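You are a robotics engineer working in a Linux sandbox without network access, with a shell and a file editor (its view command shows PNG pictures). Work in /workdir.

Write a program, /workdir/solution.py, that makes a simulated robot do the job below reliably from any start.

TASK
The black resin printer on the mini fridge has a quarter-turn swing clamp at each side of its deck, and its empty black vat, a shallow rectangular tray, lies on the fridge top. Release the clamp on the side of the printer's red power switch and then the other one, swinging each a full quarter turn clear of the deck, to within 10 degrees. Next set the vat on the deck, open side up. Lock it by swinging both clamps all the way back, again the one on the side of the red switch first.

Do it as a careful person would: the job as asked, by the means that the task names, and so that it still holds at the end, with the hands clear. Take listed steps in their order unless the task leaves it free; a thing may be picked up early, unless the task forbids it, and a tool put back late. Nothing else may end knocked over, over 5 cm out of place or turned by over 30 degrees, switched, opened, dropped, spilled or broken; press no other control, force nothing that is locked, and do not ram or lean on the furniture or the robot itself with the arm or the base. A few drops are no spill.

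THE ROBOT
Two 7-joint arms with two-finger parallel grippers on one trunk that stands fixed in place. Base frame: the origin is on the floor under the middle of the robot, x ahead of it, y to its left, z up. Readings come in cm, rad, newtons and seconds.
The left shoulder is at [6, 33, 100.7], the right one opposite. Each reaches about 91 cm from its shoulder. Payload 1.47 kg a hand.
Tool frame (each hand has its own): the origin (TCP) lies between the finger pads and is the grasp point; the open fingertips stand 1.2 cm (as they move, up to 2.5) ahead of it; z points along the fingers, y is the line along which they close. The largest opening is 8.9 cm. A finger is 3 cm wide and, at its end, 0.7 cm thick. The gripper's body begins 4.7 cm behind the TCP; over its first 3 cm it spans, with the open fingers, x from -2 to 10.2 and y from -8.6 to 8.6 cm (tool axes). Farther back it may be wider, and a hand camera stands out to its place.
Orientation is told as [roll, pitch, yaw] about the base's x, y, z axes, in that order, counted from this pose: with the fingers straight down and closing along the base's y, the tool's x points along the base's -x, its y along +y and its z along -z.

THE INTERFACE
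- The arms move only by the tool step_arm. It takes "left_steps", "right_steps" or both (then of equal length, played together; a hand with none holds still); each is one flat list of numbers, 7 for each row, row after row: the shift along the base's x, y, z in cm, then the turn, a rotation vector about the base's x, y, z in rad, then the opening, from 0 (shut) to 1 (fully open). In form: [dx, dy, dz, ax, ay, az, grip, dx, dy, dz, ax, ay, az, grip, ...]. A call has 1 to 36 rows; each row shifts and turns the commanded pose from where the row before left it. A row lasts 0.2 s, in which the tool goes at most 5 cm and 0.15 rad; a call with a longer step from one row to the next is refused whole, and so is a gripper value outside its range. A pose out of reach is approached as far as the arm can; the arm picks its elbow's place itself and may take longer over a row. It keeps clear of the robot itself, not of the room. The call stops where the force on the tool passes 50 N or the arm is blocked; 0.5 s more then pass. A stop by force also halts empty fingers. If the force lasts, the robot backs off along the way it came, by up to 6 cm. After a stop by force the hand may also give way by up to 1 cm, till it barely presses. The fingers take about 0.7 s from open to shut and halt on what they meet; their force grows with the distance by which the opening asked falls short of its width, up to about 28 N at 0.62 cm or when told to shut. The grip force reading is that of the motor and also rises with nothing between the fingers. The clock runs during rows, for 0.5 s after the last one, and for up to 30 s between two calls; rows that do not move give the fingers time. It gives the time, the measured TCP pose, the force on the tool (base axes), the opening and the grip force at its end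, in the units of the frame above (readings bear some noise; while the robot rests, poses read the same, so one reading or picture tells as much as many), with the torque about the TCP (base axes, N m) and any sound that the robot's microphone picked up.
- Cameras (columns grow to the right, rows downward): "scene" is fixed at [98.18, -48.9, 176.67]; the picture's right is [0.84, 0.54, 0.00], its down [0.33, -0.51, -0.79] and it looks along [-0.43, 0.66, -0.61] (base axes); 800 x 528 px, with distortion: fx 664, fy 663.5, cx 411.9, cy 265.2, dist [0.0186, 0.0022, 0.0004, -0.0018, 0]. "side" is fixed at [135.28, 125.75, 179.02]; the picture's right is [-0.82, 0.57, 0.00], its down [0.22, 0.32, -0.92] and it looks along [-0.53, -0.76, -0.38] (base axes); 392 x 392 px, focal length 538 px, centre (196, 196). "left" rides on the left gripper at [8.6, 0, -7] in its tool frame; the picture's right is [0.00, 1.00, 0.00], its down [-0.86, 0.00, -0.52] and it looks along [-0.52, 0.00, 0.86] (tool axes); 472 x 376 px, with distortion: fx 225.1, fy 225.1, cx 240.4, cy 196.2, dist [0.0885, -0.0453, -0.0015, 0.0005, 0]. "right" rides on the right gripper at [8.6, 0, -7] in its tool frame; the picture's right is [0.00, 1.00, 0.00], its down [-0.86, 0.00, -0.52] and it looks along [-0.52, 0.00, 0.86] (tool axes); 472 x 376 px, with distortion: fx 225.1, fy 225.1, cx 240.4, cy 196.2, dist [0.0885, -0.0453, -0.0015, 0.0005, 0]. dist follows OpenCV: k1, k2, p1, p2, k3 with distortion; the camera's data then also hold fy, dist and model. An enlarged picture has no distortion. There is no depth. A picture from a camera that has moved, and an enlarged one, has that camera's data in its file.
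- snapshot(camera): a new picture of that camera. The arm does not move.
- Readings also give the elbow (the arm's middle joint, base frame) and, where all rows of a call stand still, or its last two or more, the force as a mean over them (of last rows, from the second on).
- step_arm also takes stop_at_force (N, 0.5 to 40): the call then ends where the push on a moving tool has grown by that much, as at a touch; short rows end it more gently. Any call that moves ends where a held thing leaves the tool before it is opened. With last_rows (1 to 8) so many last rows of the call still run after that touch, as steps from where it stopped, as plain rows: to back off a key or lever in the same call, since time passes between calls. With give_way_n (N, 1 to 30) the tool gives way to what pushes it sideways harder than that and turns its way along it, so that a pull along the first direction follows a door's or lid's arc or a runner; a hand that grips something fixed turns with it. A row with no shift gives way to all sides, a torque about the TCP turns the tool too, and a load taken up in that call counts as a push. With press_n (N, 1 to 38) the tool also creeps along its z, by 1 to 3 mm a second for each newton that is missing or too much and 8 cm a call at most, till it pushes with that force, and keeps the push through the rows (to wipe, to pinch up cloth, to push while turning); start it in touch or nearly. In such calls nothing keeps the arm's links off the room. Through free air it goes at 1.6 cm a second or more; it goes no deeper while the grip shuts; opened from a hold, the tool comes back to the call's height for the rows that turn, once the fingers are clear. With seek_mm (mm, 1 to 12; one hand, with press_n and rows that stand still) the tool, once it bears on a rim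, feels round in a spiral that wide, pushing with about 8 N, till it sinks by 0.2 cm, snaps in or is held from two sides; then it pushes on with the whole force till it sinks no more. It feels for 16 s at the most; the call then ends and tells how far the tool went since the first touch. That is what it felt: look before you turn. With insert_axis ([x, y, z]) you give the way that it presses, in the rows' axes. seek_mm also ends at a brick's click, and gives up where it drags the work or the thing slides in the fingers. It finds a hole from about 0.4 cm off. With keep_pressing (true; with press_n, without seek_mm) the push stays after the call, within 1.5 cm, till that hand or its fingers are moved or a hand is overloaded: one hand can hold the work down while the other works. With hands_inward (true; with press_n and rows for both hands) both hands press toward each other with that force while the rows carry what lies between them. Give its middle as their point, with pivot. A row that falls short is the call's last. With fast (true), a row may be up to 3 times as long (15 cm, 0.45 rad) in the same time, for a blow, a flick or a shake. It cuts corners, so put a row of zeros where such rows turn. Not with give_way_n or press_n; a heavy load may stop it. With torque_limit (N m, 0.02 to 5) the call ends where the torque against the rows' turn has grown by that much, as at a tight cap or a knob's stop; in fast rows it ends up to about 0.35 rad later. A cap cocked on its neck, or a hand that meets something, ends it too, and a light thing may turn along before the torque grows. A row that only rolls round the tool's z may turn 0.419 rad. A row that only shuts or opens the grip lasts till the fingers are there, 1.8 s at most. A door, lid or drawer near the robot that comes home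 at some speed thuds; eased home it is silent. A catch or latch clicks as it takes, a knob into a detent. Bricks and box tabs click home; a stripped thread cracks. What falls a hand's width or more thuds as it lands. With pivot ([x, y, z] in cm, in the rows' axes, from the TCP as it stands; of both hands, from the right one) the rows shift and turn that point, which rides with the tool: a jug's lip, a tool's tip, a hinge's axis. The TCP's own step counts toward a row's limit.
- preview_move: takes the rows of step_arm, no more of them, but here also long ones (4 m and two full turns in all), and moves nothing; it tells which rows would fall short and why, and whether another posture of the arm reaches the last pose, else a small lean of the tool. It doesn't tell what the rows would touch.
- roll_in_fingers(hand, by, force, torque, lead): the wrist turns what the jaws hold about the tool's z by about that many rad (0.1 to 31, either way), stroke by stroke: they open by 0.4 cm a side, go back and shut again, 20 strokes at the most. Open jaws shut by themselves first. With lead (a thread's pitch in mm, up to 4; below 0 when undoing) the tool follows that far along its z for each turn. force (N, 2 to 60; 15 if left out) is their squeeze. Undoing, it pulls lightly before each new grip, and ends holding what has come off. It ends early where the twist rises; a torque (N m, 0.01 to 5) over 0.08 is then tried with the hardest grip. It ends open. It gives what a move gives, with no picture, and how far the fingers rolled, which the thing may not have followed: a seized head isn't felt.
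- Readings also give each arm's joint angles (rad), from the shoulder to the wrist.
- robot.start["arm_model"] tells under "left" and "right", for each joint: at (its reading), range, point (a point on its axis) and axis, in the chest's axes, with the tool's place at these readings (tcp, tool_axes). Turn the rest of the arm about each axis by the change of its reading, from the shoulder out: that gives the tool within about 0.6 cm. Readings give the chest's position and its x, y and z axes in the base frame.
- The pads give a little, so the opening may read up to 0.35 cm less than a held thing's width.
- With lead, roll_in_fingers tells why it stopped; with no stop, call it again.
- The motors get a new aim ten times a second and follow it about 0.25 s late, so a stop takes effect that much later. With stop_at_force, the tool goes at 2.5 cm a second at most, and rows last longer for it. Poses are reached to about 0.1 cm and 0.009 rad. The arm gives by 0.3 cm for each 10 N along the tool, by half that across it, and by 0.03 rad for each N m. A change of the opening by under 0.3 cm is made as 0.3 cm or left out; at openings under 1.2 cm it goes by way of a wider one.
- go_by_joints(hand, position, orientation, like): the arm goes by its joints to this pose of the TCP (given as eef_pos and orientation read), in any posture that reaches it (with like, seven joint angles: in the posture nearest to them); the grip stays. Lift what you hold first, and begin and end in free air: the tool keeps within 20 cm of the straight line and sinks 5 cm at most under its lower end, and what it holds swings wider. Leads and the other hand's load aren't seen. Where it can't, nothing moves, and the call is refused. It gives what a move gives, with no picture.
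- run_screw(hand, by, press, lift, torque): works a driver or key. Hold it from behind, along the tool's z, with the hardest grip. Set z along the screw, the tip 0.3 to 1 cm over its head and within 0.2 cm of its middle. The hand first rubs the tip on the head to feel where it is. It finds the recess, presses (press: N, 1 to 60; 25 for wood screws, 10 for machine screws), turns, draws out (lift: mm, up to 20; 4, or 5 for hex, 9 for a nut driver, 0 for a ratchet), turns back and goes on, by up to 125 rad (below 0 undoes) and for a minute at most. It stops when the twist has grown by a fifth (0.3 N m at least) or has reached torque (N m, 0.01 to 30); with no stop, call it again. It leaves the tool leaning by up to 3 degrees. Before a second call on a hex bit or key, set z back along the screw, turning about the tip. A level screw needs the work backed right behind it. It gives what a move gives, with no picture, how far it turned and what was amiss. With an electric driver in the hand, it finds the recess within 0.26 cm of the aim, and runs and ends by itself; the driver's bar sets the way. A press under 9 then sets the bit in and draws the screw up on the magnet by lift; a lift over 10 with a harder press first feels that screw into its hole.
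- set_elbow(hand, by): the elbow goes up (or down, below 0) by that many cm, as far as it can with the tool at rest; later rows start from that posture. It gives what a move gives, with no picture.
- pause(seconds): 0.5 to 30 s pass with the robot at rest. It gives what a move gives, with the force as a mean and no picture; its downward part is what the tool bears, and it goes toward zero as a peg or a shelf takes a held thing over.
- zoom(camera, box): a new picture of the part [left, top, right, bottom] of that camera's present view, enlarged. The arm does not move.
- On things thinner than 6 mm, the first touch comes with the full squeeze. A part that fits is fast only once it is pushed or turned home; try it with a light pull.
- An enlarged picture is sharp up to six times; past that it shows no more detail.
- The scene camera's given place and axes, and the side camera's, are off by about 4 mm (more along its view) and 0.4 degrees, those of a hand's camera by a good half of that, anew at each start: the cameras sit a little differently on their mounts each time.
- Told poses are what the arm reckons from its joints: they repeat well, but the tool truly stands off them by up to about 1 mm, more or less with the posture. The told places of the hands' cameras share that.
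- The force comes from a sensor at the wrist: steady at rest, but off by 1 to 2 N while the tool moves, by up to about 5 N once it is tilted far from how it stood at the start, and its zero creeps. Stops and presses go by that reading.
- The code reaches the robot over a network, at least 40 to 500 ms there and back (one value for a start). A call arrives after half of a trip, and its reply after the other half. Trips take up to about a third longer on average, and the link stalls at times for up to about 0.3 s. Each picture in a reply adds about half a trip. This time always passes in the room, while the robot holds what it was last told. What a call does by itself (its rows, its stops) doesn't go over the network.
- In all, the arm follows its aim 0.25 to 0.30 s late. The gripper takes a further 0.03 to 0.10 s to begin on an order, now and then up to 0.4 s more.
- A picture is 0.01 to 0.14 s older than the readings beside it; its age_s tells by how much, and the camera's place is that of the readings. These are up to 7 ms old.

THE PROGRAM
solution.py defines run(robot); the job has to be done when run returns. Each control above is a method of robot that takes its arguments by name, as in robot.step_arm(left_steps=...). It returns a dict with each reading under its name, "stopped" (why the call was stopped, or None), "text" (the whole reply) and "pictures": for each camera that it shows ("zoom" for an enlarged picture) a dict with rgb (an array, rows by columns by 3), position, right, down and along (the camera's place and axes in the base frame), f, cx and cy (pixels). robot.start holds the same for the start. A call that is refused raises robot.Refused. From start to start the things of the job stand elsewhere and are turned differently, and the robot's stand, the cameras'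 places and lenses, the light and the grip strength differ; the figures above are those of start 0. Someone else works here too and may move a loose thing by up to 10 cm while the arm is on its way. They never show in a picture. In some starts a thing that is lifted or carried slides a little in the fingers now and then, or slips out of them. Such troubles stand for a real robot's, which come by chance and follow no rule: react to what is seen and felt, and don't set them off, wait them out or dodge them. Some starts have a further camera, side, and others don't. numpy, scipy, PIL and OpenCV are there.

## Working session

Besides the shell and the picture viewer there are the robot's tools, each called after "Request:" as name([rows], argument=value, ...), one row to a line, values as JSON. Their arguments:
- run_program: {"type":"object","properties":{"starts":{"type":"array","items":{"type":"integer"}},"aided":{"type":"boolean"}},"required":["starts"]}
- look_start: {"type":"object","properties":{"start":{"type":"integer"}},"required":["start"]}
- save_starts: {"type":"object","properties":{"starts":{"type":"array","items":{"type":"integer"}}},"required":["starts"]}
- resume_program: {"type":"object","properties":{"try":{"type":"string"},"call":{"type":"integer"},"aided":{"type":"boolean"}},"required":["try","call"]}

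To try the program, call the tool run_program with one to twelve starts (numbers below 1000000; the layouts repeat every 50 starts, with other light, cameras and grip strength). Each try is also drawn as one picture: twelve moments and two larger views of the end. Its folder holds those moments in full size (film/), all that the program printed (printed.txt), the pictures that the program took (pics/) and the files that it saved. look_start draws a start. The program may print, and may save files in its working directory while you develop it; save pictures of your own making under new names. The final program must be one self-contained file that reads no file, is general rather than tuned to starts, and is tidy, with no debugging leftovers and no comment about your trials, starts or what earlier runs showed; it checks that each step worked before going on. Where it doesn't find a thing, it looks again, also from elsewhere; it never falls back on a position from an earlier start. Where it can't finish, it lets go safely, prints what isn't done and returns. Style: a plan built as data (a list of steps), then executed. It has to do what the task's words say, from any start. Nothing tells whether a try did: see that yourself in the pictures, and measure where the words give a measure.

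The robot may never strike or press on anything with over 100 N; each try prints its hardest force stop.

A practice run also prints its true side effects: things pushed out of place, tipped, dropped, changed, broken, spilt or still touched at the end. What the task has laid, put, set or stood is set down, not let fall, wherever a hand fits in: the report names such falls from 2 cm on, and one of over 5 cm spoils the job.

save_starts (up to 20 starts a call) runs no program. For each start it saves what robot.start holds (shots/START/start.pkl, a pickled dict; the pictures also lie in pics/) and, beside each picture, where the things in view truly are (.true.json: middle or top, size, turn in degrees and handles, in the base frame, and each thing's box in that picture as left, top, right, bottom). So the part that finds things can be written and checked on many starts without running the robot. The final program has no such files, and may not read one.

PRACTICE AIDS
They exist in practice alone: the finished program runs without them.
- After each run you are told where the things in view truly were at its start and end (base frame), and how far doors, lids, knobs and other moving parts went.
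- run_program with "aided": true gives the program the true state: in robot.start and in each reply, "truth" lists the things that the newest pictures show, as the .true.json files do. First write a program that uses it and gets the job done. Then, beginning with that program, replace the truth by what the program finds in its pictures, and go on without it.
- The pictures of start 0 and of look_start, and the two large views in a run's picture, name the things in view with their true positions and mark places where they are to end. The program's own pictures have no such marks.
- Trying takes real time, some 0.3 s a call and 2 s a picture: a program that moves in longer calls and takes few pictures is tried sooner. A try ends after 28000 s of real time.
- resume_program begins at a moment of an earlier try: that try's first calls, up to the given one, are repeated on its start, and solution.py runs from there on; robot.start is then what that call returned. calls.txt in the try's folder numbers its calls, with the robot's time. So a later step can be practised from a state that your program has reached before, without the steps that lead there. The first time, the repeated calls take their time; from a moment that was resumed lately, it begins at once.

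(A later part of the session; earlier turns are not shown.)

```bash
cd /workdir; cat dev/base.py; cat dev/e3.py; cat dev/fitctl.py; cat dev/route.py
```

```text
import numpy as np, pickle
from scipy.spatial.transform import Rotation as Rot
R0=np.diag([-1.,1,-1])
def rot(ax,deg): return Rot.from_euler(ax,deg,degrees=True).as_matrix()
def top(L,az): return rot('z',az)@rot('y',-L)@rot('z',180)@R0
class Bot:
    def __init__(s,robot):
        s.r=robot; s.o=robot.start; s.g={h:min(1,s.o[h+'_gripper_width']/8.9) for h in('left','right')}; s.log=[]; s.cmd={h:s.pose(h) for h in('left','right')}
        T={t['name']:t for t in robot.start['truth']}; s.T=T
        s.c=np.array(T['resin printer deck']['top']); a=np.array(T['left vat clamp']['pivot'])-T['right vat clamp']['pivot']
        v=a/np.linalg.norm(a); s.R=np.array([np.cross(v,[0,0,1]),v,[0,0,1]]).T
    def W(s,p): return s.c+s.R@np.array(p,float)
    def pose(s,h): return np.array(s.o[h+'_eef_pos']), Rot.from_euler('xyz',s.o[h+'_orientation']).as_matrix()@R0
    def note(s,h,tag):
        o=s.o; p,R=s.pose(h)
        for t in o.get('truth',[]): s.T[t['name']]=t
        f=lambda x,n=2: np.round(x,n).tolist()
        print(tag,h[0],'t',o['clock'],'p',f((p-s.c)@s.R),'F',f(np.array(o[h+'_wrist_force'])@s.R,1),'M',f(np.array(o[h+'_ft_torque'])@s.R),'w',o[h+'_gripper_width'],o[h+'_grasp_force'],'q',f(o[h+'_joint angles'],1),'az %.1f'%np.degrees(np.arctan2(*(s.R.T@R[:,2])[1::-1])),'cl',s.T['left vat clamp']['now'],s.T['right vat clamp']['now'],'vat',f((s.T['resin vat']['centre']-s.c)@s.R,1),s.T['resin vat']['yaw'],s.T['resin vat']['tilt'],(o['stopped'] or '')[:70], [l for l in o['text'].split('\n') if 'sound' in l.lower() or 'short' in l.lower()] or '')
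        s.log.append((tag,h,{k:v for k,v in o.items() if k!='pictures'})); pickle.dump(s.log,open('log.pkl','wb'))
    def path(s,h,poses,g=None,step=4,turn=0.14,tag='',hold=0,**k):
        if g is not None: s.g[h]=g
        p0,Ra=s.cmd[h]; rows=[]
        for p,R in poses:
            d=np.array(p)-p0; w=Rot.from_matrix(R@Ra.T).as_rotvec()
            n=int(max(1,np.ceil(np.linalg.norm(d)/step),np.ceil(np.linalg.norm(w)/turn)))
            rows+=[list(d/n)+list(w/n)+[s.g[h]]]*n; p0,Ra=np.array(p),R
        rows+=[[0]*6+[s.g[h]]]*hold
        for i in range(0,len(rows),36):
            s.o=s.r.step_arm(**{h+'_steps':[float(x) for r in rows[i:i+36] for x in r]},**k)
            bad=s.o['stopped'] or 'out of reach' in s.o['text']
            if bad: break
        s.cmd[h]=s.pose(h) if bad else (p0,Ra)
        if 'out of reach' in s.o['text']: s.note(h,tag); raise SystemExit
        s.note(h,tag)
    def go(s,h,p,R,**k): s.path(h,[(s.W(p),s.R@R)],**k)
    def grip(s,h,g,tag='grip'):
        s.g[h]=g; s.o=s.r.step_arm(**{h+'_steps':[0,0,0,0,0,0,g]*3}); s.note(h,tag)
    def snap(s,cam,box=None):
        o=s.r.snapshot(camera=cam) if box is None else s.r.zoom(camera=cam,box=box)
        for t in o.get('truth',[]): s.T[t['name']]=t
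        0 and print('   seen',[(n[:9],t.get('now'),) if 'now' in t else (np.round((np.array(t['centre'])-s.c)@s.R,1).tolist(),t['yaw'],t['tilt']) for t in o.get('truth',[]) for n in [t['name']] if 'vat' in n])
        return o
    def look(s,h,target,dist,pitch,az,**k):
        R=top(121.2-pitch,az); a=R@[-0.52,0,0.856]
        s.go(h,np.array(target)-dist*a-R@[8.6,0,-7],R,**k)
def knobpose(side,az,L=79,z=5.7,back=0.8):
    return np.array([0,9.6*side,z])-back*rot('z',az)[:,0],top(L,az)
def stroke(b,h,side,a0,a1,**k):
    n=int(np.ceil(abs(a1-a0)/5))
    b.path(h,[(b.W(p),b.R@R) for a in np.linspace(a0,a1,n+1)[1:] for p,R in [knobpose(side,a)]],**k)
def run(robot):
    b=Bot(robot)
    b.path('left',[([33,28,128],R0),([33,28,128],rot('z',90)@R0),([36,26,128],rot('z',170)@R0)],tag='roll')
    b.go('left',*knobpose(1,-20,back=12,z=9),g=0.4,tag='pre')
    b.go('left',*knobpose(1,-5,back=4),tag='pre')
    b.go('left',*knobpose(1,-5),step=1,tag='at',hold=2)
    b.snap('left',[160,200,320,340])
    for k in range(2):
        b.grip('left',0)
        stroke(b,'left',1,-5,-60,tag='s',hold=3)
        b.grip('left',0.4)
        b.snap('left',[160,200,320,340])
        if k==0: stroke(b,'left',1,-60,-5,tag='back',hold=2)
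    b.go('left',*knobpose(1,-60,back=10,z=9),tag='out')
    b.go('left',[-22,25,12],top(70,-40),tag='out')
    b.path('right',[([28,-28,130],R0),([28,-22,130],rot('z',90)@R0),([32,-14,128],rot('z',170)@R0)],tag='roll')
    b.go('right',*knobpose(-1,-15,back=14,z=10),g=0.4,tag='pre')
    b.go('right',*knobpose(-1,-30,back=4),tag='pre')
    b.go('right',*knobpose(-1,-30),step=1,tag='at',hold=2)
    b.snap('right')
    for k in range(3):
        b.grip('right',0)
        stroke(b,'right',-1,-30,5,tag='s',hold=3)
        b.grip('right',0.4)
        stroke(b,'right',-1,5,-30 if k<2 else -10,tag='back',hold=2)
        b.snap('right',[160,200,320,340])
    b.go('right',*knobpose(-1,-10,back=14,z=10),g=1,tag='out')
    b.look('right',[0,0,0],34,48,-5,tag='watch')
    b.snap('right',[140,120,340,280])
    b.go('right',[-38,-14,16],top(70,10),tag='park')
    V=b.T['resin vat']; vc=(np.array(V['centre'])-b.c)@b.R; ya=(V['yaw']-np.degrees(np.arctan2(b.R[1,0],b.R[0,0])))%180-90
    for d,pitch,az in[(30,65,-45),(28,70,-90)]:
        b.look('left',vc,d,pitch,az,g=1,tag='lookvat'); b.snap('left'); b.snap('left',[130,110,350,286])
    Rv=rot('z',ya); G=top(42,-90); gp=np.array([-5.2,0,3.6-1.5])
    b.go('left',vc+Rv@(gp+[0,0,6]),Rv@G,g=0.4,tag='above'); b.snap('left')
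    b.go('left',vc+Rv@gp,Rv@G,tag='down',step=1.5,hold=3); b.snap('left')
    b.grip('left',0)
    b.go('left',vc+Rv@(gp+[0,0,4]),Rv@G,tag='lift',step=1,hold=3); b.snap('left'); b.snap('scene')
from kin import *
def pose(o,h): return np.array(o[h+'_eef_pos']), Rot.from_euler('xyz',o[h+'_orientation']).as_matrix()@R0
def track(arm,q,a,b,w=np.ones(7),k=0,qn=None):
    d=b[0]-a[0]; r=Rot.from_matrix(b[1]@a[1].T).as_rotvec(); n=int(max(2,np.linalg.norm(d)/1,np.linalg.norm(r)/0.03))
    for i in range(1,n+1):
        p=a[0]+d*i/n; R=Rot.from_rotvec(r*i/n).as_matrix()@a[1]
        for _ in range(3):
            t,Rt,P,A=arm.fk(q); e=np.r_[(p-t)/30,Rot.from_matrix(R@Rt.T).as_rotvec()]
            J=np.r_[np.cross(A,t-P).T/30,A.T]*w
            q=q+w*(J.T@np.linalg.solve(J@J.T+1e-5*np.eye(6),e))
    return q
if __name__=='__main__':
    st=pickle.load(open('../shots/2/start.pkl','rb'))
    log=pickle.load(open('../runs/007_start2/log.pkl','rb'))
    for (t0,h0,o0),(tag,h,o) in zip(log,log[1:]):
        if tag in('grip','roll'): continue
        arm=Arm(st,h); q0=np.array(o0[h+'_joint angles']); q1=np.array(o[h+'_joint angles'])
        q=track(arm,q0,pose(o0,h),pose(o,h))
        print(tag,h[0],np.round(q1,2),np.round(q-q1,2))
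from plan3 import *
from fitctl import pose
def vatgrip(phi,psi,edge,gv=0,h=3.6):
    T=rot('y',-psi); return np.array(edge)+T@[0.4,gv,h],T@top(phi,-90)
def look(target,dist,pitch,az):
    R=top(121.2-pitch,az); return np.array(target)-dist*R@[-0.52,0,0.856]-R@[8.6,0,-7],R
def sim(arm,q,cur,poses,c,R,skip=('vat',)):
    worst={'arm':(99,''),'hand':(99,''),'lim':(99,''),'jump':(0,''),'body':(99,''),'err':(0,'')}
    for tag,b in poses:
        d=b[0]-cur[0]; r=Rot.from_matrix(b[1]@cur[1].T).as_rotvec(); n=int(max(1,np.linalg.norm(d)/2,np.linalg.norm(r)/0.06))
        for i in range(1,n+1):
            p=cur[0]+d*i/n; Rr=Rot.from_rotvec(r*i/n).as_matrix()@cur[1]; q0=q
            for _ in range(4):
                t,Rt,P,A=arm.fk(q); e=np.r_[(p-t)/30,Rot.from_matrix(Rr@Rt.T).as_rotvec()]
                if np.abs(e).max()<1e-3: break
                J=np.r_[np.cross(A,t-P).T/30,A.T]; q=q+(J.T@np.linalg.solve(J@J.T+1e-4*np.eye(6),e))
            S,rad=armpts(arm,q); da=dist(S,rad,c,R,skip); dh=dist(t+HP@Rt.T,0,c,R,skip+('lk','rk'))
            lim=np.minimum(q-arm.rng[:,0],arm.rng[:,1]-q)
            body=min((np.hypot(S[:,0],S[:,1])-rad-3).min(),(np.where(S[:,0]-rad<16,S[:,2]-rad-74,99)).min())
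            for k,v,n_ in(('arm',min(da.values()),min(da,key=da.get)),('hand',min(dh.values()),min(dh,key=dh.get)),('lim',lim.min(),'j%d'%(lim.argmin()+1)),('body',body,'')):
                if v<worst[k][0]: worst[k]=(v,tag+':'+n_)
            for k,v in(('jump',np.abs(q-q0).max()),('err',np.abs(e).max()*30)):
                if v>worst[k][0]: worst[k]=(v,tag)
        cur=b
    return q,cur,worst
def fmt(w): return ' '.join(f'{k} {v:.1f} {t};' for k,(v,t) in w.items() if {'arm':v<4,'hand':v<1.2,'lim':v<0.15,'jump':v>0.6,'body':v<3,'err':v>0.2}[k])
def clamp(side,a0,a1,n):
    P=[('pre',knobpose(side,a0,back=9,z=8)),('pre2',knobpose(side,a0,back=4)),('at',knobpose(side,a0))]
    for k in range(n):
        P+=[('s',knobpose(side,a)) for a in np.linspace(a0,a1,4)[1:]]
        if k<n-1: P+=[('b',knobpose(side,a)) for a in np.linspace(a1,a0,4)[1:]]
    return P+[('out',knobpose(side,a1,back=9,z=8))]
if __name__=='__main__':
  for s in map(int,sys.argv[1:]):
    st=pickle.load(open(f'../shots/{s}/start.pkl','rb')); c,R=frame(s)
    W=lambda L:[(t,(c+R@p,R@r)) for t,(p,r) in L]
    V=truth(s)['resin vat']; vc=(np.array(V['centre'])-c)@R; ya=(V['yaw']-np.degrees(np.arctan2(R[1,0],R[0,0])))%180-90; Rv=rot('z',ya)
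    for h in('left','right'):
        arm=Arm(st,h); q=arm.q0; cur=pose(st,h); sy=1 if h=='left' else -1
        d=(c-arm.P[0])@R; azs=np.degrees(np.arctan2(d[1],d[0]))
        roll=[('r',(np.array([33,28.,128]),R0)),('r',(np.array([33,28.,128]),rot('z',90)@R0)),('r',(np.array([36,26.,128]),rot('z',170)@R0))] if h=='left' else \
             [('r',(np.array([25,-22.,130]),R0)),('r',(np.array([25,-18.,130]),rot('z',90)@R0)),('r',(np.array([27,-10.,128]),rot('z',170)@R0))]
        if h=='left':
            g=lambda dz:(vc+Rv@([-5.3,0,2.1+dz]),Rv@top(47,-90))
            parts=[('roll',roll),('look',W([('l1',look([0,0,0],28,45,max(azs,-40)+15)),('l2',look([0,0,0],25,60,-35)),('l3',look([0,0,0],25,48,-65))])),
              ('cl',W(clamp(1,max(azs,-45)+10,max(azs,-45)-30,3))),('cr',W([('via',([-14,0,10],top(75,-20)))]+clamp(-1,-34,-8,4)) if azs>-50 else []),
              ('vat',W([('via',([-22,12,12],top(65,-45))),('lv',look(vc,30,65,-60)),('lv',look(vc,28,70,-90)),('ab',g(6)),('dn',g(0)),('up',g(4)),('hi',vatgrip(47,0,[-24,0,-8])),('hi',vatgrip(47,12,[-22,0,1.3])),('in',vatgrip(47,12,[-5.7,0,1.3])),('in',vatgrip(47,12,[-5.7,0,0])),('o',vatgrip(47,12,[-8,3,3])),('o',vatgrip(47,12,[-16,6,5]))])),
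              ('cl',W(clamp(1,max(azs,-45)-30,max(azs,-45)+10,3))),('cr',W([('via',([-14,0,10],top(75,-20)))]+clamp(-1,-8,-34,4)) if azs>-50 else [])]
        else:
            parts=[('roll',roll),('cr',W([('via',([-18,-2,12],top(70,-20)))]+clamp(-1,-34,-8,4)+[('via',([-18,-2,12],top(70,-20)))]))]
        out=[]
        for n,P in parts:
            q,cur,w=sim(arm,q,cur,P,c,R); out.append(f'[{n} {fmt(w)}]' if fmt(w) else '')
        print(s,h,'azs %.0f'%azs,''.join(out),np.round(q,1),flush=True)
```

View /workdir/start0/pics/000_scene.png

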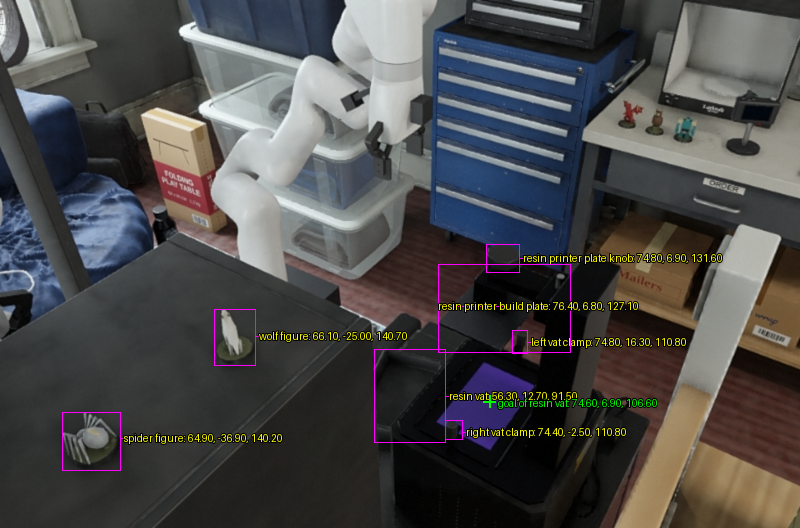

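```bash
cd /workdir; ls runs/008_start3 runs/008_start3/film runs/007_start2 runs/007_start2/pics; cat dev/e4.py; cat runs/008_start3/printed.txt; cat runs/008_start3/calls.txt; cat dev/meas1.py; cat dev/mont.py dev/show.py
```

```text
runs/007_start2:
calls.txt
film
film.png
log.pkl
pics
printed.txt
solution.py

runs/007_start2/pics:
000_left.json
000_left.png
000_right.json
000_right.png
000_scene.json
000_scene.png
000_side.json
000_side.png
007_zoom.json
007_zoom.png
012_zoom.json
012_zoom.png
019_zoom.json
019_zoom.png
029_right.json
029_right.png
035_zoom.json
035_zoom.png
041_zoom.json
041_zoom.png
048_zoom.json
048_zoom.png
051_zoom.json
051_zoom.png
055_left.json
055_left.png
056_zoom.json
056_zoom.png
058_left.json
058_left.png
059_zoom.json
059_zoom.png
062_left.json
062_left.png
064_left.json
064_left.png
068_left.json
068_left.png
069_scene.json
069_scene.png

runs/008_start3:
calls.txt
film
film.png
pics
printed.txt
solution.py

runs/008_start3/film:
00_0s.png
01_0s.png
02_0s.png
03_5s.png
04_5s.png
05_5s.png
06_5s.png
07_5s.png
08_5s.png
09_8s.png
10_8s.png
11_8s.png
def rod(a,t):
    K=np.array([[0,-a[2],a[1]],[a[2],0,-a[0]],[-a[1],a[0],0]]); return np.eye(3)+np.sin(t)*K+(1-np.cos(t))*K@K
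def fk(start,h,q):
    m=start['arm_model'][h]; c=np.array(start['chest position']); R=np.eye(3); t=np.zeros(3)
    for i in range(7):
        P=np.array(m['point'][i])+c; a=np.array(m['axis'][i]); r=rod(a/np.linalg.norm(a),q[i]-m['at'][i]); t=t+R@(P-r@P); R=R@r
    return R@(np.array(m['tcp'])+c)+t,R@np.array(m['tool_axes']).T
def run(robot):
    for q in ([-0.3,-0.2,0.3,2.0,-0.5,0.3,0.5],[-0.3,-0.2,0.3,2.0,-0.5,0.3,0.52],[0.2,-0.3,0.,2.1,0.6,0.4,0.]):
        p,R=fk(robot.start,'left',q)
        try:
            o=robot.go_by_joints(hand='left',position=p.tolist(),orientation=Rot.from_matrix(R@R0).as_euler('xyz').tolist(),like=q)
            print(q,p,'\n'.join(l for l in o['text'].split('\n') if not l.startswith(('right','chest'))))
        except robot.Refused as e: print(q,p,'refused',e)
[-0.3, -0.2, 0.3, 2.0, -0.5, 0.3, 0.5] [ 65.77433861  31.98885909 123.77091037] clock: 4.4
left_eef_pos: [65.75, 31.96, 123.72]
left_orientation: [-0.236, 1.07, 3.075]
left_wrist_force: [0.3, 1.8, 1.9]
left_ft_torque: [-0.18, 0.3, -0.22]
left_gripper_width: 8.88
left_grasp_force: 0.1
left_joint angles: [-0.253, -0.197, 0.257, 2.0, -0.532, 0.305, 0.524]
left_elbow: [5.61, 31.51, 130.4]
[-0.3, -0.2, 0.3, 2.0, -0.5, 0.3, 0.52] [ 65.77430717  31.98881058 123.77083413] clock: 5.3
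left_eef_pos: [65.79, 32.05, 123.77]
left_orientation: [-0.195, 1.073, 3.119]
left_wrist_force: [0.2, 2.0, 2.0]
left_ft_torque: [-0.19, 0.3, -0.23]
left_gripper_width: 8.88
left_grasp_force: 0.2
left_joint angles: [-0.253, -0.197, 0.257, 1.997, -0.524, 0.304, 0.536]
left_elbow: [5.61, 31.51, 130.4]
[0.2, -0.3, 0.0, 2.1, 0.6, 0.4, 0.0] [ 60.57673068  20.43101114 122.07293623] clock: 7.4
left_eef_pos: [60.57, 20.41, 122.09]
left_orientation: [0.808, 0.712, -2.589]
left_wrist_force: [-2.0, 2.5, 2.6]
left_ft_torque: [-0.08, 0.16, -0.17]
left_gripper_width: 8.88
left_grasp_force: 0.1
left_joint angles: [0.211, -0.3, -0.009, 2.101, 0.59, 0.398, 0.007]
left_elbow: [2.41, 33.81, 130.21]
1 4.4 s go_by_joints
2 5.3 s go_by_joints
3 7.4 s go_by_joints
from kin import *
from scipy.optimize import least_squares
from scipy.ndimage import map_coordinates, gaussian_filter
def adj(p,e):
    B=np.array([p['right'],p['down'],p['along']]).T; B=Rot.from_matrix(B).as_matrix(); B2=B@Rot.from_rotvec(e[3:]).as_matrix()
    q=dict(p); q['position']=p['position']+B@e[:3]; q['right'],q['down'],q['along']=B2.T; return q
def rectpts(x,hu,hv,n=24):
    C=np.array([[-hu,-hv,0],[hu,-hv,0],[hu,hv,0],[-hu,hv,0]]); t=np.linspace(0.06,0.94,n)[:,None]
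    P=np.vstack([C[i]+(C[(i+1)%4]-C[i])*t for i in range(4)]); N=np.repeat([[0,-1,0],[1,0,0],[0,1,0],[-1,0,0]],n,0); T=np.cross(N,[0,0,1])
    R=rod([0,0,1],x[3]); return x[:3]+P@R.T,N@R.T,T@R.T
def fit(pics,x0,free=True):
    x=np.r_[x0,4.1,6.55,np.zeros(6)]
    F=[gaussian_filter((p['rgb'][...,2].astype(float)-p['rgb'][...,1]),0.8) for p in pics]
    for reach in(1.0,0.4,0.2):
        obs=[]
        for p,f in zip(pics,F):
            q=adj(p,x[6:]); P,N,T=rectpts(x[:4],x[4],x[5]); s=np.linspace(-reach,reach,81)
            px=project(q,P[:,None]+s[:,None]*N[:,None]); v=map_coordinates(f,[px[...,1],px[...,0]],order=1)
            g=-np.gradient(v,axis=1); g=np.maximum(g-0.4*g.max(1,keepdims=True),0); k=(g*s).sum(1)/(g.sum(1)+1e-9)
            t=project(q,P+0.01*T)-project(q,P); n=np.c_[-t[:,1],t[:,0]]; n/=np.linalg.norm(n,axis=1)[:,None]
            obs.append((project(q,P+k[:,None]*N),n))
        def res(x):
            P,_,_=rectpts(x[:4],x[4],x[5])
            return np.r_[np.concatenate([((project(adj(p,x[6:]),P)-o)*n).sum(1) for p,(o,n) in zip(pics,obs)]),x[6:9]/0.25*3,x[9:]/0.004*3]
        r=least_squares(res,x,loss='cauchy',f_scale=0.5); x=r.x
    return x,np.median(np.abs(r.fun))
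if __name__=='__main__':
    c,R=frame(2); yaw=np.arctan2(R[1,0],R[0,0])
    pics=[loadpic('../runs/005_start2/pics/'+f+'.png') for f in('005_zoom','009_zoom','033_zoom','004_left','007_left')]
    x,m=fit(pics,np.r_[c,yaw]); print(np.round(x,3),m,c,yaw)
    ims=[]
    c2=x[:3];R2=rod([0,0,1],x[3])
    # rectified views at the deck's level and at the ribs' top
    for p in pics[:2]:
        q=adj(p,x[6:])
        for z in (0,0.4):
            U,V=np.meshgrid(np.linspace(8,-10,541),np.linspace(12,-12,721),indexing='ij')
            px=project(q,c2+np.stack([U,V,U*0+z],-1)@R2.T).astype(np.float32)
            im=gam(cv2.remap(q['rgb'],px[...,0],px[...,1],cv2.INTER_CUBIC),0.45)
            for u in(-5.7,5.7):
                for v in(-8.6,8.6): cv2.drawMarker(im,(int((12-v)*30),int((8-u)*30)),(255,255,0),cv2.MARKER_CROSS,14,1)
            cv2.rectangle(im,(int((12-8.6)*30),int((8-5.7)*30)),(int((12+8.6)*30),int((8+5.7)*30)),(0,160,0),1)
            ims.append(im)
    Image.fromarray(mont(ims,2,900,['z0','z.4']*2)).save('a.png')
import pickle, sys, numpy as np, cv2
from PIL import Image
def mont(ims, cols, w, labels=None):
    out=[]
    h=max(int(i.shape[0]*w/i.shape[1]) for i in ims)
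    for k,i in enumerate(ims):
        t=np.zeros((h,w,3),np.uint8); hh=int(i.shape[0]*w/i.shape[1])
        t[:hh]=cv2.resize(i,(w,hh),interpolation=cv2.INTER_AREA if w<i.shape[1] else cv2.INTER_CUBIC)
        if labels: cv2.putText(t,str(labels[k]),(4,18),0,0.6,(255,255,0),2)
        out.append(t)
    while len(out)%cols: out.append(np.zeros_like(out[0]))
    return np.vstack([np.hstack(out[i:i+cols]) for i in range(0,len(out),cols)])
def gam(i,g=0.55): return (255*(i/255.)**g).astype(np.uint8)
if __name__=='__main__':
    for cam in ['scene','left','right']:
        for b in (0,12):
            ss=range(b,b+12)
            ims=[gam(pickle.load(open(f'shots/{s}/start.pkl','rb'))['pictures'][cam]['rgb'],0.7) for s in ss]
            Image.fromarray(mont(ims,3 if cam=='scene' else 4,600 if cam=='scene' else 460,list(ss))).save(f'dev/m_{cam}_{b}.png')
import sys, glob, numpy as np
sys.path.insert(0,'/workdir/dev')
from mont import *
# usage: show.py out cols width gamma files...
out,cols,w,g=sys.argv[1],int(sys.argv[2]),int(sys.argv[3]),float(sys.argv[4])
fs=sys.argv[5:]
ims=[gam(np.array(Image.open(f).convert('RGB')),g) for f in fs]
Image.fromarray(mont(ims,cols,w,[f.split('/')[-1][:-4] for f in fs])).save(out)
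```

```bash
cd /workdir; cat shots/0/pics/*scene.true.json | head -c 3500; echo; python3 -c "
import pickle
s=pickle.load(open('shots/0/start.pkl','rb'))
print(s.keys())
print(s['arm_model'])
print(s['text'])
for k,p in s['pictures'].items(): print(k,{a:(b.shape if hasattr(b,'shape') else b) for a,b in p.items()})
"
```

```text
{"time_s": 0.0, "things": [{"name": "left vat clamp", "centre": [74.8, 16.3, 110.8], "handles": [[74.9, 16.5, 111.4]], "moves": "turns", "axis": [0.0, 0.0, -1.0], "pivot": [74.9, 16.5, 110.0], "now": 0.0, "shut_open": [0.0, 90.0], "box": [512, 330, 527, 353]}, {"name": "right vat clamp", "centre": [74.4, -2.5, 110.8], "handles": [[74.4, -2.7, 111.4]], "moves": "turns", "axis": [0.0, 0.0, 1.0], "pivot": [74.4, -2.7, 110.0], "now": 0.0, "shut_open": [0.0, 90.0], "box": [445, 420, 462, 439]}, {"name": "resin vat", "centre": [56.3, 12.7, 91.5], "size": [17.2, 11.4, 3.0], "yaw": -75.0, "tilt": 0, "foot_top_z": [90.0, 93.0], "box": [374, 349, 445, 442]}, {"name": "resin printer deck", "top": [74.6, 6.9, 106.6], "size": [17.0, 11.6], "yaw": -91.0}, {"name": "spider figure", "centre": [54.0, -32.7, 116.2], "size": [3.2, 3.2, 2.4], "yaw": -92.0, "tilt": 0, "foot_top_z": [115.0, 117.4]}, {"name": "wolf figure", "centre": [53.8, -41.2, 116.7], "size": [3.2, 3.5, 3.4], "yaw": -65.0, "tilt": 0, "foot_top_z": [115.0, 118.4]}, {"name": "robot figure", "centre": [53.4, -58.2, 117.0], "size": [3.2, 3.2, 4.0], "yaw": -86.0, "tilt": 0, "foot_top_z": [115.0, 119.0]}, {"name": "tower figure", "centre": [64.6, -47.9, 118.4], "size": [4.8, 4.8, 6.9], "yaw": -108.0, "tilt": 0, "foot_top_z": [115.0, 121.9]}, {"name": "golem figure", "centre": [54.0, -32.7, 94.0], "size": [3.2, 3.2, 4.0], "yaw": -91.0, "tilt": 0, "foot_top_z": [92.0, 96.0]}, {"name": "spider figure", "centre":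 [64.9, -36.9, 140.2], "size": [3.2, 3.2, 2.4], "yaw": -81.0, "tilt": 0, "foot_top_z": [139.0, 141.4], "box": [62, 412, 120, 470]}, {"name": "dragon figure", "centre": [53.8, -41.2, 94.5], "size": [4.4, 3.2, 4.9], "yaw": -92.0, "tilt": 0, "foot_top_z": [92.0, 96.9]}, {"name": "wolf figure", "centre": [66.1, -25.0, 140.7], "size": [3.2, 3.5, 3.4], "yaw": -121.0, "tilt": 0, "foot_top_z": [139.0, 142.4], "box": [214, 309, 255, 365]}, {"name": "dragon figure", "centre": [53.6, -49.7, 94.5], "size": [4.4, 3.2, 4.9], "yaw": -91.0, "tilt": 0, "foot_top_z": [92.0, 96.9]}, {"name": "resin printer power switch", "centre": [65.4, 13.1, 94.1], "handles": [[64.8, 13.1, 94.9]], "moves": "turns", "axis": [0.02, 1.0, 0.0], "pivot": [65.6, 13.1, 94.2], "now": -12.0, "shut_open": [-12.0, 12.0]}, {"name": "resin printer plate knob", "centre": [74.8, 6.9, 131.6], "handles": [[74.8, 6.9, 131.7]], "moves": "turns", "axis": [0.0, 0.0, 1.0], "pivot": [74.8, 6.9, 130.9], "now": 0.0, "shut_open": [0.0, 120.0], "box": [486, 244, 519, 272]}, {"name": "resin printer build plate", "centre": [76.4, 6.8, 127.1], "moves": "slides", "axis": [0.0, 0.0, -1.0], "now": 0.09, "shut_open": [0.0, 17.6], "box": [438, 264, 570, 352]}]}
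dict_keys(['stopped', 'text', 'clock', 'left_eef_pos', 'left_orientation', 'left_wrist_force', 'left_ft_torque', 'left_gripper_width', 'left_grasp_force', 'left_joint angles', 'left_elbow', 'right_eef_pos', 'right_orientation', 'right_wrist_force', 'right_ft_torque', 'right_gripper_width', 'right_grasp_force', 'right_joint angles', 'right_elbow', 'chest position', 'chest axes', 'pictures', 'arm_model'])
{'left': {'at': [1.85651, -0.80791, -0.8676, 1.41459, -0.73391, 2.17643, -2.44329], 'range': [[-3.05433, 3.05433], [-2.02458, 2.05949], [-3.05433, 3.05433], [-0.05236, 3.15905], [-3.05433, 3.05433], [-1.65806, 3.10669], [-3.05433, 3.05433]], 'point': [[6.0, 33.0, 0.0], [6.0, 33.0, 0.0], [11.97, 53.32, 20.25], [15.15, 49.94, 22.7], [37.56, 37.94, 46.92], [37.56, 37.94, 46.92], [43.38, 33.05, 37.22]], 'axis': [[0.0, 0.0, -1.0], [0.9594, -0.2819, 0.0], [-0.2038, -0.6936, -0.691], [0.7691, 0.3233, -0.5514], [-0.6301, 0.5281, -0.5693], [0.6428, 0.7661, -0.0009], [0.0005, 0.0007, 1.0]], 'slides': [False, False, False, False, False, False, False], 'tcp': [43.37, 33.04, 22.24], 'tool_axes': [[-1.0, -0.0002, 0.0005], [-0.0002, 1.0, -0.0007], [-0.0005, -0.0007, -1.0]]}, 'right': {'at': [-1.076, -0.70773, 0.50457, 1.72857, 0.35832, 2.03052, 2.62724], 'range': [[-3.05433, 3.05433], [-2.02458, 2.05949], [-3.05433, 3.05433], [-0.05236, 3.15905], [-3.05433, 3.05433], [-1.65806, 3.10669], [-3.05433, 3.05433]], 'point': [[6.0, -33.0, 0.0], [6.0, -33.0, 0.0], [-3.05, -16.23, 22.26], [0.85, -18.1, 25.25], [26.12, -29.27, 46.92], [26.12, -29.27, 46.92], [32.73, -33.0, 37.21]], 'axis': [[0.0, 0.0, 1.0], [0.8801, 0.4748, 0.0], [-0.3087, 0.5722, 0.7598], [0.596, 0.7389, -0.3143], [0.7806, -0.4412, 0.4428], [0.492, 0.8706, 0.0002], [-0.0009, 0.0007, -1.0]], 'slides': [False, False, False, False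, False, False, False], 'tcp': [32.71, -32.99, 22.23], 'tool_axes': [[-1.0, 0.0, 0.0009], [0.0, 1.0, 0.0007], [-0.0009, 0.0007, -1.0]]}}
clock: 0.0
left_eef_pos: [43.36, 33.04, 122.93]
left_orientation: [0.0, 0.0, 0.0]
left_wrist_force: [0.0, 0.0, 0.0]
left_ft_torque: [0.0, 0.0, 0.0]
left_gripper_width: 8.87
left_grasp_force: 0.0
left_joint angles: [1.857, -0.808, -0.867, 1.415, -0.735, 2.176, -2.443]
left_elbow: [15.19, 49.91, 123.41]
right_eef_pos: [32.71, -32.99, 122.93]
right_orientation: [0.0, 0.002, 0.0]
right_wrist_force: [0.0, 0.0, 0.0]
right_ft_torque: [0.0, 0.0, 0.0]
right_gripper_width: 8.87
right_grasp_force: 0.0
right_joint angles: [-1.077, -0.709, 0.504, 1.728, 0.358, 2.03, 2.627]
right_elbow: [0.8, -18.07, 125.88]
chest position: [-0.01, -0.01, 100.7]
chest axes: [[1.0, 0.0, 0.0], [0.0, 1.0, 0.0], [0.0, 0.0, 1.0]]
scene {'position': (3,), 'right': (3,), 'down': (3,), 'along': (3,), 'f': 664.0, 'cx': 411.9, 'cy': 265.2, 'fy': 663.5, 'dist': (5,), 'model': 'radial', 'age_s': 0.029, 'rgb': (528, 800, 3)}
right {'position': (3,), 'right': (3,), 'down': (3,), 'along': (3,), 'f': 225.1, 'cx': 240.4, 'cy': 196.2, 'fy': 225.1, 'dist': (5,), 'model': 'radial', 'age_s': 0.048, 'rgb': (376, 472, 3)}
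left {'position': (3,), 'right': (3,), 'down': (3,), 'along': (3,), 'f': 225.1, 'cx': 240.4, 'cy': 196.2, 'fy': 225.1, 'dist': (5,), 'model': 'radial', 'age_s': 0.043, 'rgb': (376, 472, 3)}
side {'position': (3,), 'right': (3,), 'down': (3,), 'along': (3,), 'f': 538.5, 'cx': 196.0, 'cy': 196.0, 'age_s': 0.026, 'rgb': (392, 392, 3)}
```

```bash
cd /workdir; python3 dev/show.py dev/a.png 3 620 0.55 runs/007_start2/pics/{007_zoom,019_zoom,029_right,048_zoom,051_zoom,055_left,059_zoom,064_left,068_left}.png; cat runs/007_start2/printed.txt | cut -c1-230 | tail -22
```

```text
at r t 46.1 p [-0.71, -9.22, 5.73] F [-0.5, -0.3, -0.2] M [-0.06, 0.02, 0.06] w 3.61 0.1 q [-1.8, -1.0, 1.8, 1.4, -0.4, 0.5, 1.5] az -29.9 cl 90.0 0.0 vat [-17.8, 3.3, -15.1] -103.0 0  
grip r t 47.9 p [-0.72, -9.23, 5.73] F [-0.9, -0.8, 0.0] M [-0.05, 0.08, 0.13] w 1.36 27.9 q [-1.8, -1.0, 1.8, 1.4, -0.4, 0.5, 1.5] az -30.0 cl 90.0 0.0 vat [-17.8, 3.3, -15.1] -103.0 0  
s r t 50.1 p [-0.84, -9.67, 5.72] F [7.4, -5.7, -0.4] M [0.01, -0.3, 0.0] w 1.36 28.3 q [-1.9, -0.9, 1.8, 1.7, -0.6, -0.4, 1.4] az 2.9 cl 90.0 32.1 vat [-17.8, 3.3, -15.1] -103.0 0 stopped in row 9 (right hand): the arm was blocke
grip r t 52.6 p [-0.84, -9.67, 5.72] F [-0.7, -0.2, -0.3] M [-0.06, -0.03, 0.01] w 3.52 0.0 q [-1.9, -0.9, 1.8, 1.7, -0.6, -0.4, 1.4] az 2.9 cl 90.0 32.0 vat [-17.8, 3.3, -15.1] -103.0 0  
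back r t 55.1 p [-0.65, -9.18, 5.69] F [-0.5, -0.6, -0.4] M [-0.06, -0.03, 0.1] w 3.52 0.2 q [-1.8, -1.0, 1.8, 1.4, -0.4, 0.5, 1.4] az -30.0 cl 90.0 32.0 vat [-17.8, 3.3, -15.1] -103.0 0  
grip r t 56.9 p [-0.66, -9.28, 5.66] F [-1.5, -1.8, -0.4] M [-0.09, 0.03, 0.07] w 1.36 28.1 q [-1.8, -1.0, 1.8, 1.4, -0.4, 0.5, 1.4] az -30.1 cl 90.0 32.5 vat [-17.8, 3.3, -15.1] -103.0 0  
s r t 59.1 p [-0.81, -9.66, 5.65] F [-5.7, -13.6, 3.1] M [0.07, -0.11, -0.04] w 1.36 27.3 q [-1.9, -0.8, 1.8, 1.7, -0.5, -0.4, 1.3] az 2.5 cl 90.0 63.3 vat [-17.8, 3.3, -15.1] -103.0 0 stopped in row 9 (right hand): the arm was bl
grip r t 61.2 p [-0.91, -9.63, 5.64] F [-0.3, -0.2, -0.4] M [-0.06, -0.04, 0.02] w 3.52 0.0 q [-1.9, -0.9, 1.8, 1.7, -0.5, -0.4, 1.3] az 2.5 cl 90.0 62.5 vat [-17.8, 3.3, -15.1] -103.0 0  
back r t 63.6 p [-0.75, -9.24, 5.77] F [-0.4, -0.1, -0.2] M [-0.07, 0.01, 0.03] w 3.52 0.1 q [-1.8, -1.0, 1.8, 1.4, -0.3, 0.5, 1.4] az -30.0 cl 90.0 62.5 vat [-17.8, 3.3, -15.1] -103.0 0  
grip r t 65.4 p [-0.74, -9.25, 5.76] F [-0.0, 0.1, -0.2] M [-0.04, -0.2, 0.05] w 1.32 28.3 q [-1.8, -1.0, 1.8, 1.4, -0.3, 0.5, 1.4] az -30.0 cl 90.0 62.6 vat [-17.8, 3.3, -15.1] -103.0 0  
s r t 67.6 p [-0.89, -9.66, 5.74] F [1.9, 0.8, -0.1] M [0.06, -0.27, -0.09] w 1.32 28.0 q [-1.9, -0.8, 1.8, 1.8, -0.5, -0.4, 1.3] az 1.9 cl 90.0 90.0 vat [-17.8, 3.3, -15.1] -103.0 0 stopped in row 8 (right hand): the arm was bloc
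grip r t 69.0 p [-0.89, -9.66, 5.73] F [-0.2, -0.4, -0.4] M [-0.04, -0.01, 0.05] w 3.61 0.1 q [-1.9, -0.8, 1.8, 1.8, -0.5, -0.4, 1.3] az 1.9 cl 90.0 90.0 vat [-17.8, 3.3, -15.1] -103.0 0  
back r t 70.7 p [-0.81, -9.46, 5.77] F [-0.5, -0.3, -0.2] M [-0.06, 0.01, 0.03] w 3.61 0.1 q [-1.8, -0.9, 1.7, 1.7, -0.4, -0.1, 1.3] az -10.1 cl 90.0 90.0 vat [-17.8, 3.3, -15.1] -103.0 0  
out r t 72.4 p [-13.76, -7.19, 9.95] F [-0.3, -0.3, -0.6] M [-0.06, -0.05, 0.05] w 8.89 0.1 q [-1.2, -0.9, 1.4, 2.1, -0.4, 0.0, 1.3] az -10.2 cl 90.0 90.0 vat [-17.8, 3.3, -15.1] -103.0 0  
watch r t 74.4 p [-18.38, 1.51, 15.07] F [-0.1, -0.3, -0.2] M [-0.04, 0.01, 0.04] w 8.89 0.2 q [-1.0, -0.6, 1.4, 1.9, -0.5, 0.3, 1.2] az -5.0 cl 90.0 90.0 vat [-17.8, 3.3, -15.1] -103.0 0  
park r t 77.4 p [-37.91, -13.98, 15.94] F [-0.3, -0.1, -0.2] M [-0.05, 0.01, 0.0] w 8.89 0.1 q [0.2, -1.0, 0.3, 2.7, -0.4, 0.3, 0.6] az 10.0 cl 90.0 90.0 vat [-17.8, 3.3, -15.1] -103.0 0  
lookvat l t 79.8 p [-26.05, 11.56, 1.13] F [-0.0, 2.1, -0.2] M [-0.19, -0.05, -0.21] w 8.89 0.0 q [-1.5, 0.9, 1.9, 2.4, -1.3, 0.3, 0.4] az -45.2 cl 90.0 90.0 vat [-17.8, 3.3, -15.1] -103.0 0  
lookvat l t 81.9 p [-17.8, 12.85, 0.17] F [0.1, 0.6, 0.8] M [0.06, -0.03, -0.02] w 8.89 0.1 q [-0.9, 1.4, 1.9, 1.7, -0.7, 1.2, -0.8] az -90.3 cl 90.0 90.0 vat [-17.8, 3.3, -15.1] -103.0 0  
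above l t 83.8 p [-22.86, 4.43, -6.99] F [-0.7, 0.2, 0.6] M [0.05, -0.09, 0.05] w 3.61 0.1 q [-0.8, 1.4, 1.7, 1.7, -0.8, 1.2, -0.9] az -102.4 cl 90.0 90.0 vat [-17.8, 3.3, -15.1] -103.0 0  
down l t 86.0 p [-22.9, 4.41, -12.99] F [-0.9, 0.4, 0.9] M [0.06, -0.13, 0.08] w 3.61 0.0 q [-0.8, 1.4, 1.7, 1.8, -0.9, 1.1, -0.9] az -102.5 cl 90.0 90.0 vat [-17.8, 3.3, -15.1] -103.0 0  
grip l t 87.7 p [-22.91, 4.4, -12.99] F [-0.9, 0.7, 0.7] M [0.07, -0.02, 0.04] w 0.79 27.9 q [-0.8, 1.4, 1.7, 1.8, -0.9, 1.1, -0.9] az -102.6 cl 90.0 90.0 vat [-17.6, 3.2, -15.1] -103.0 0  
lift l t 89.8 p [-22.94, 4.4, -8.96] F [-0.0, 0.3, -1.9] M [0.08, 0.1, -0.02] w 0.79 27.5 q [-0.8, 1.4, 1.7, 1.8, -0.8, 1.2, -0.9] az -102.9 cl 90.0 90.0 vat [-17.7, 3.2, -11.1] -103.0 0  
```

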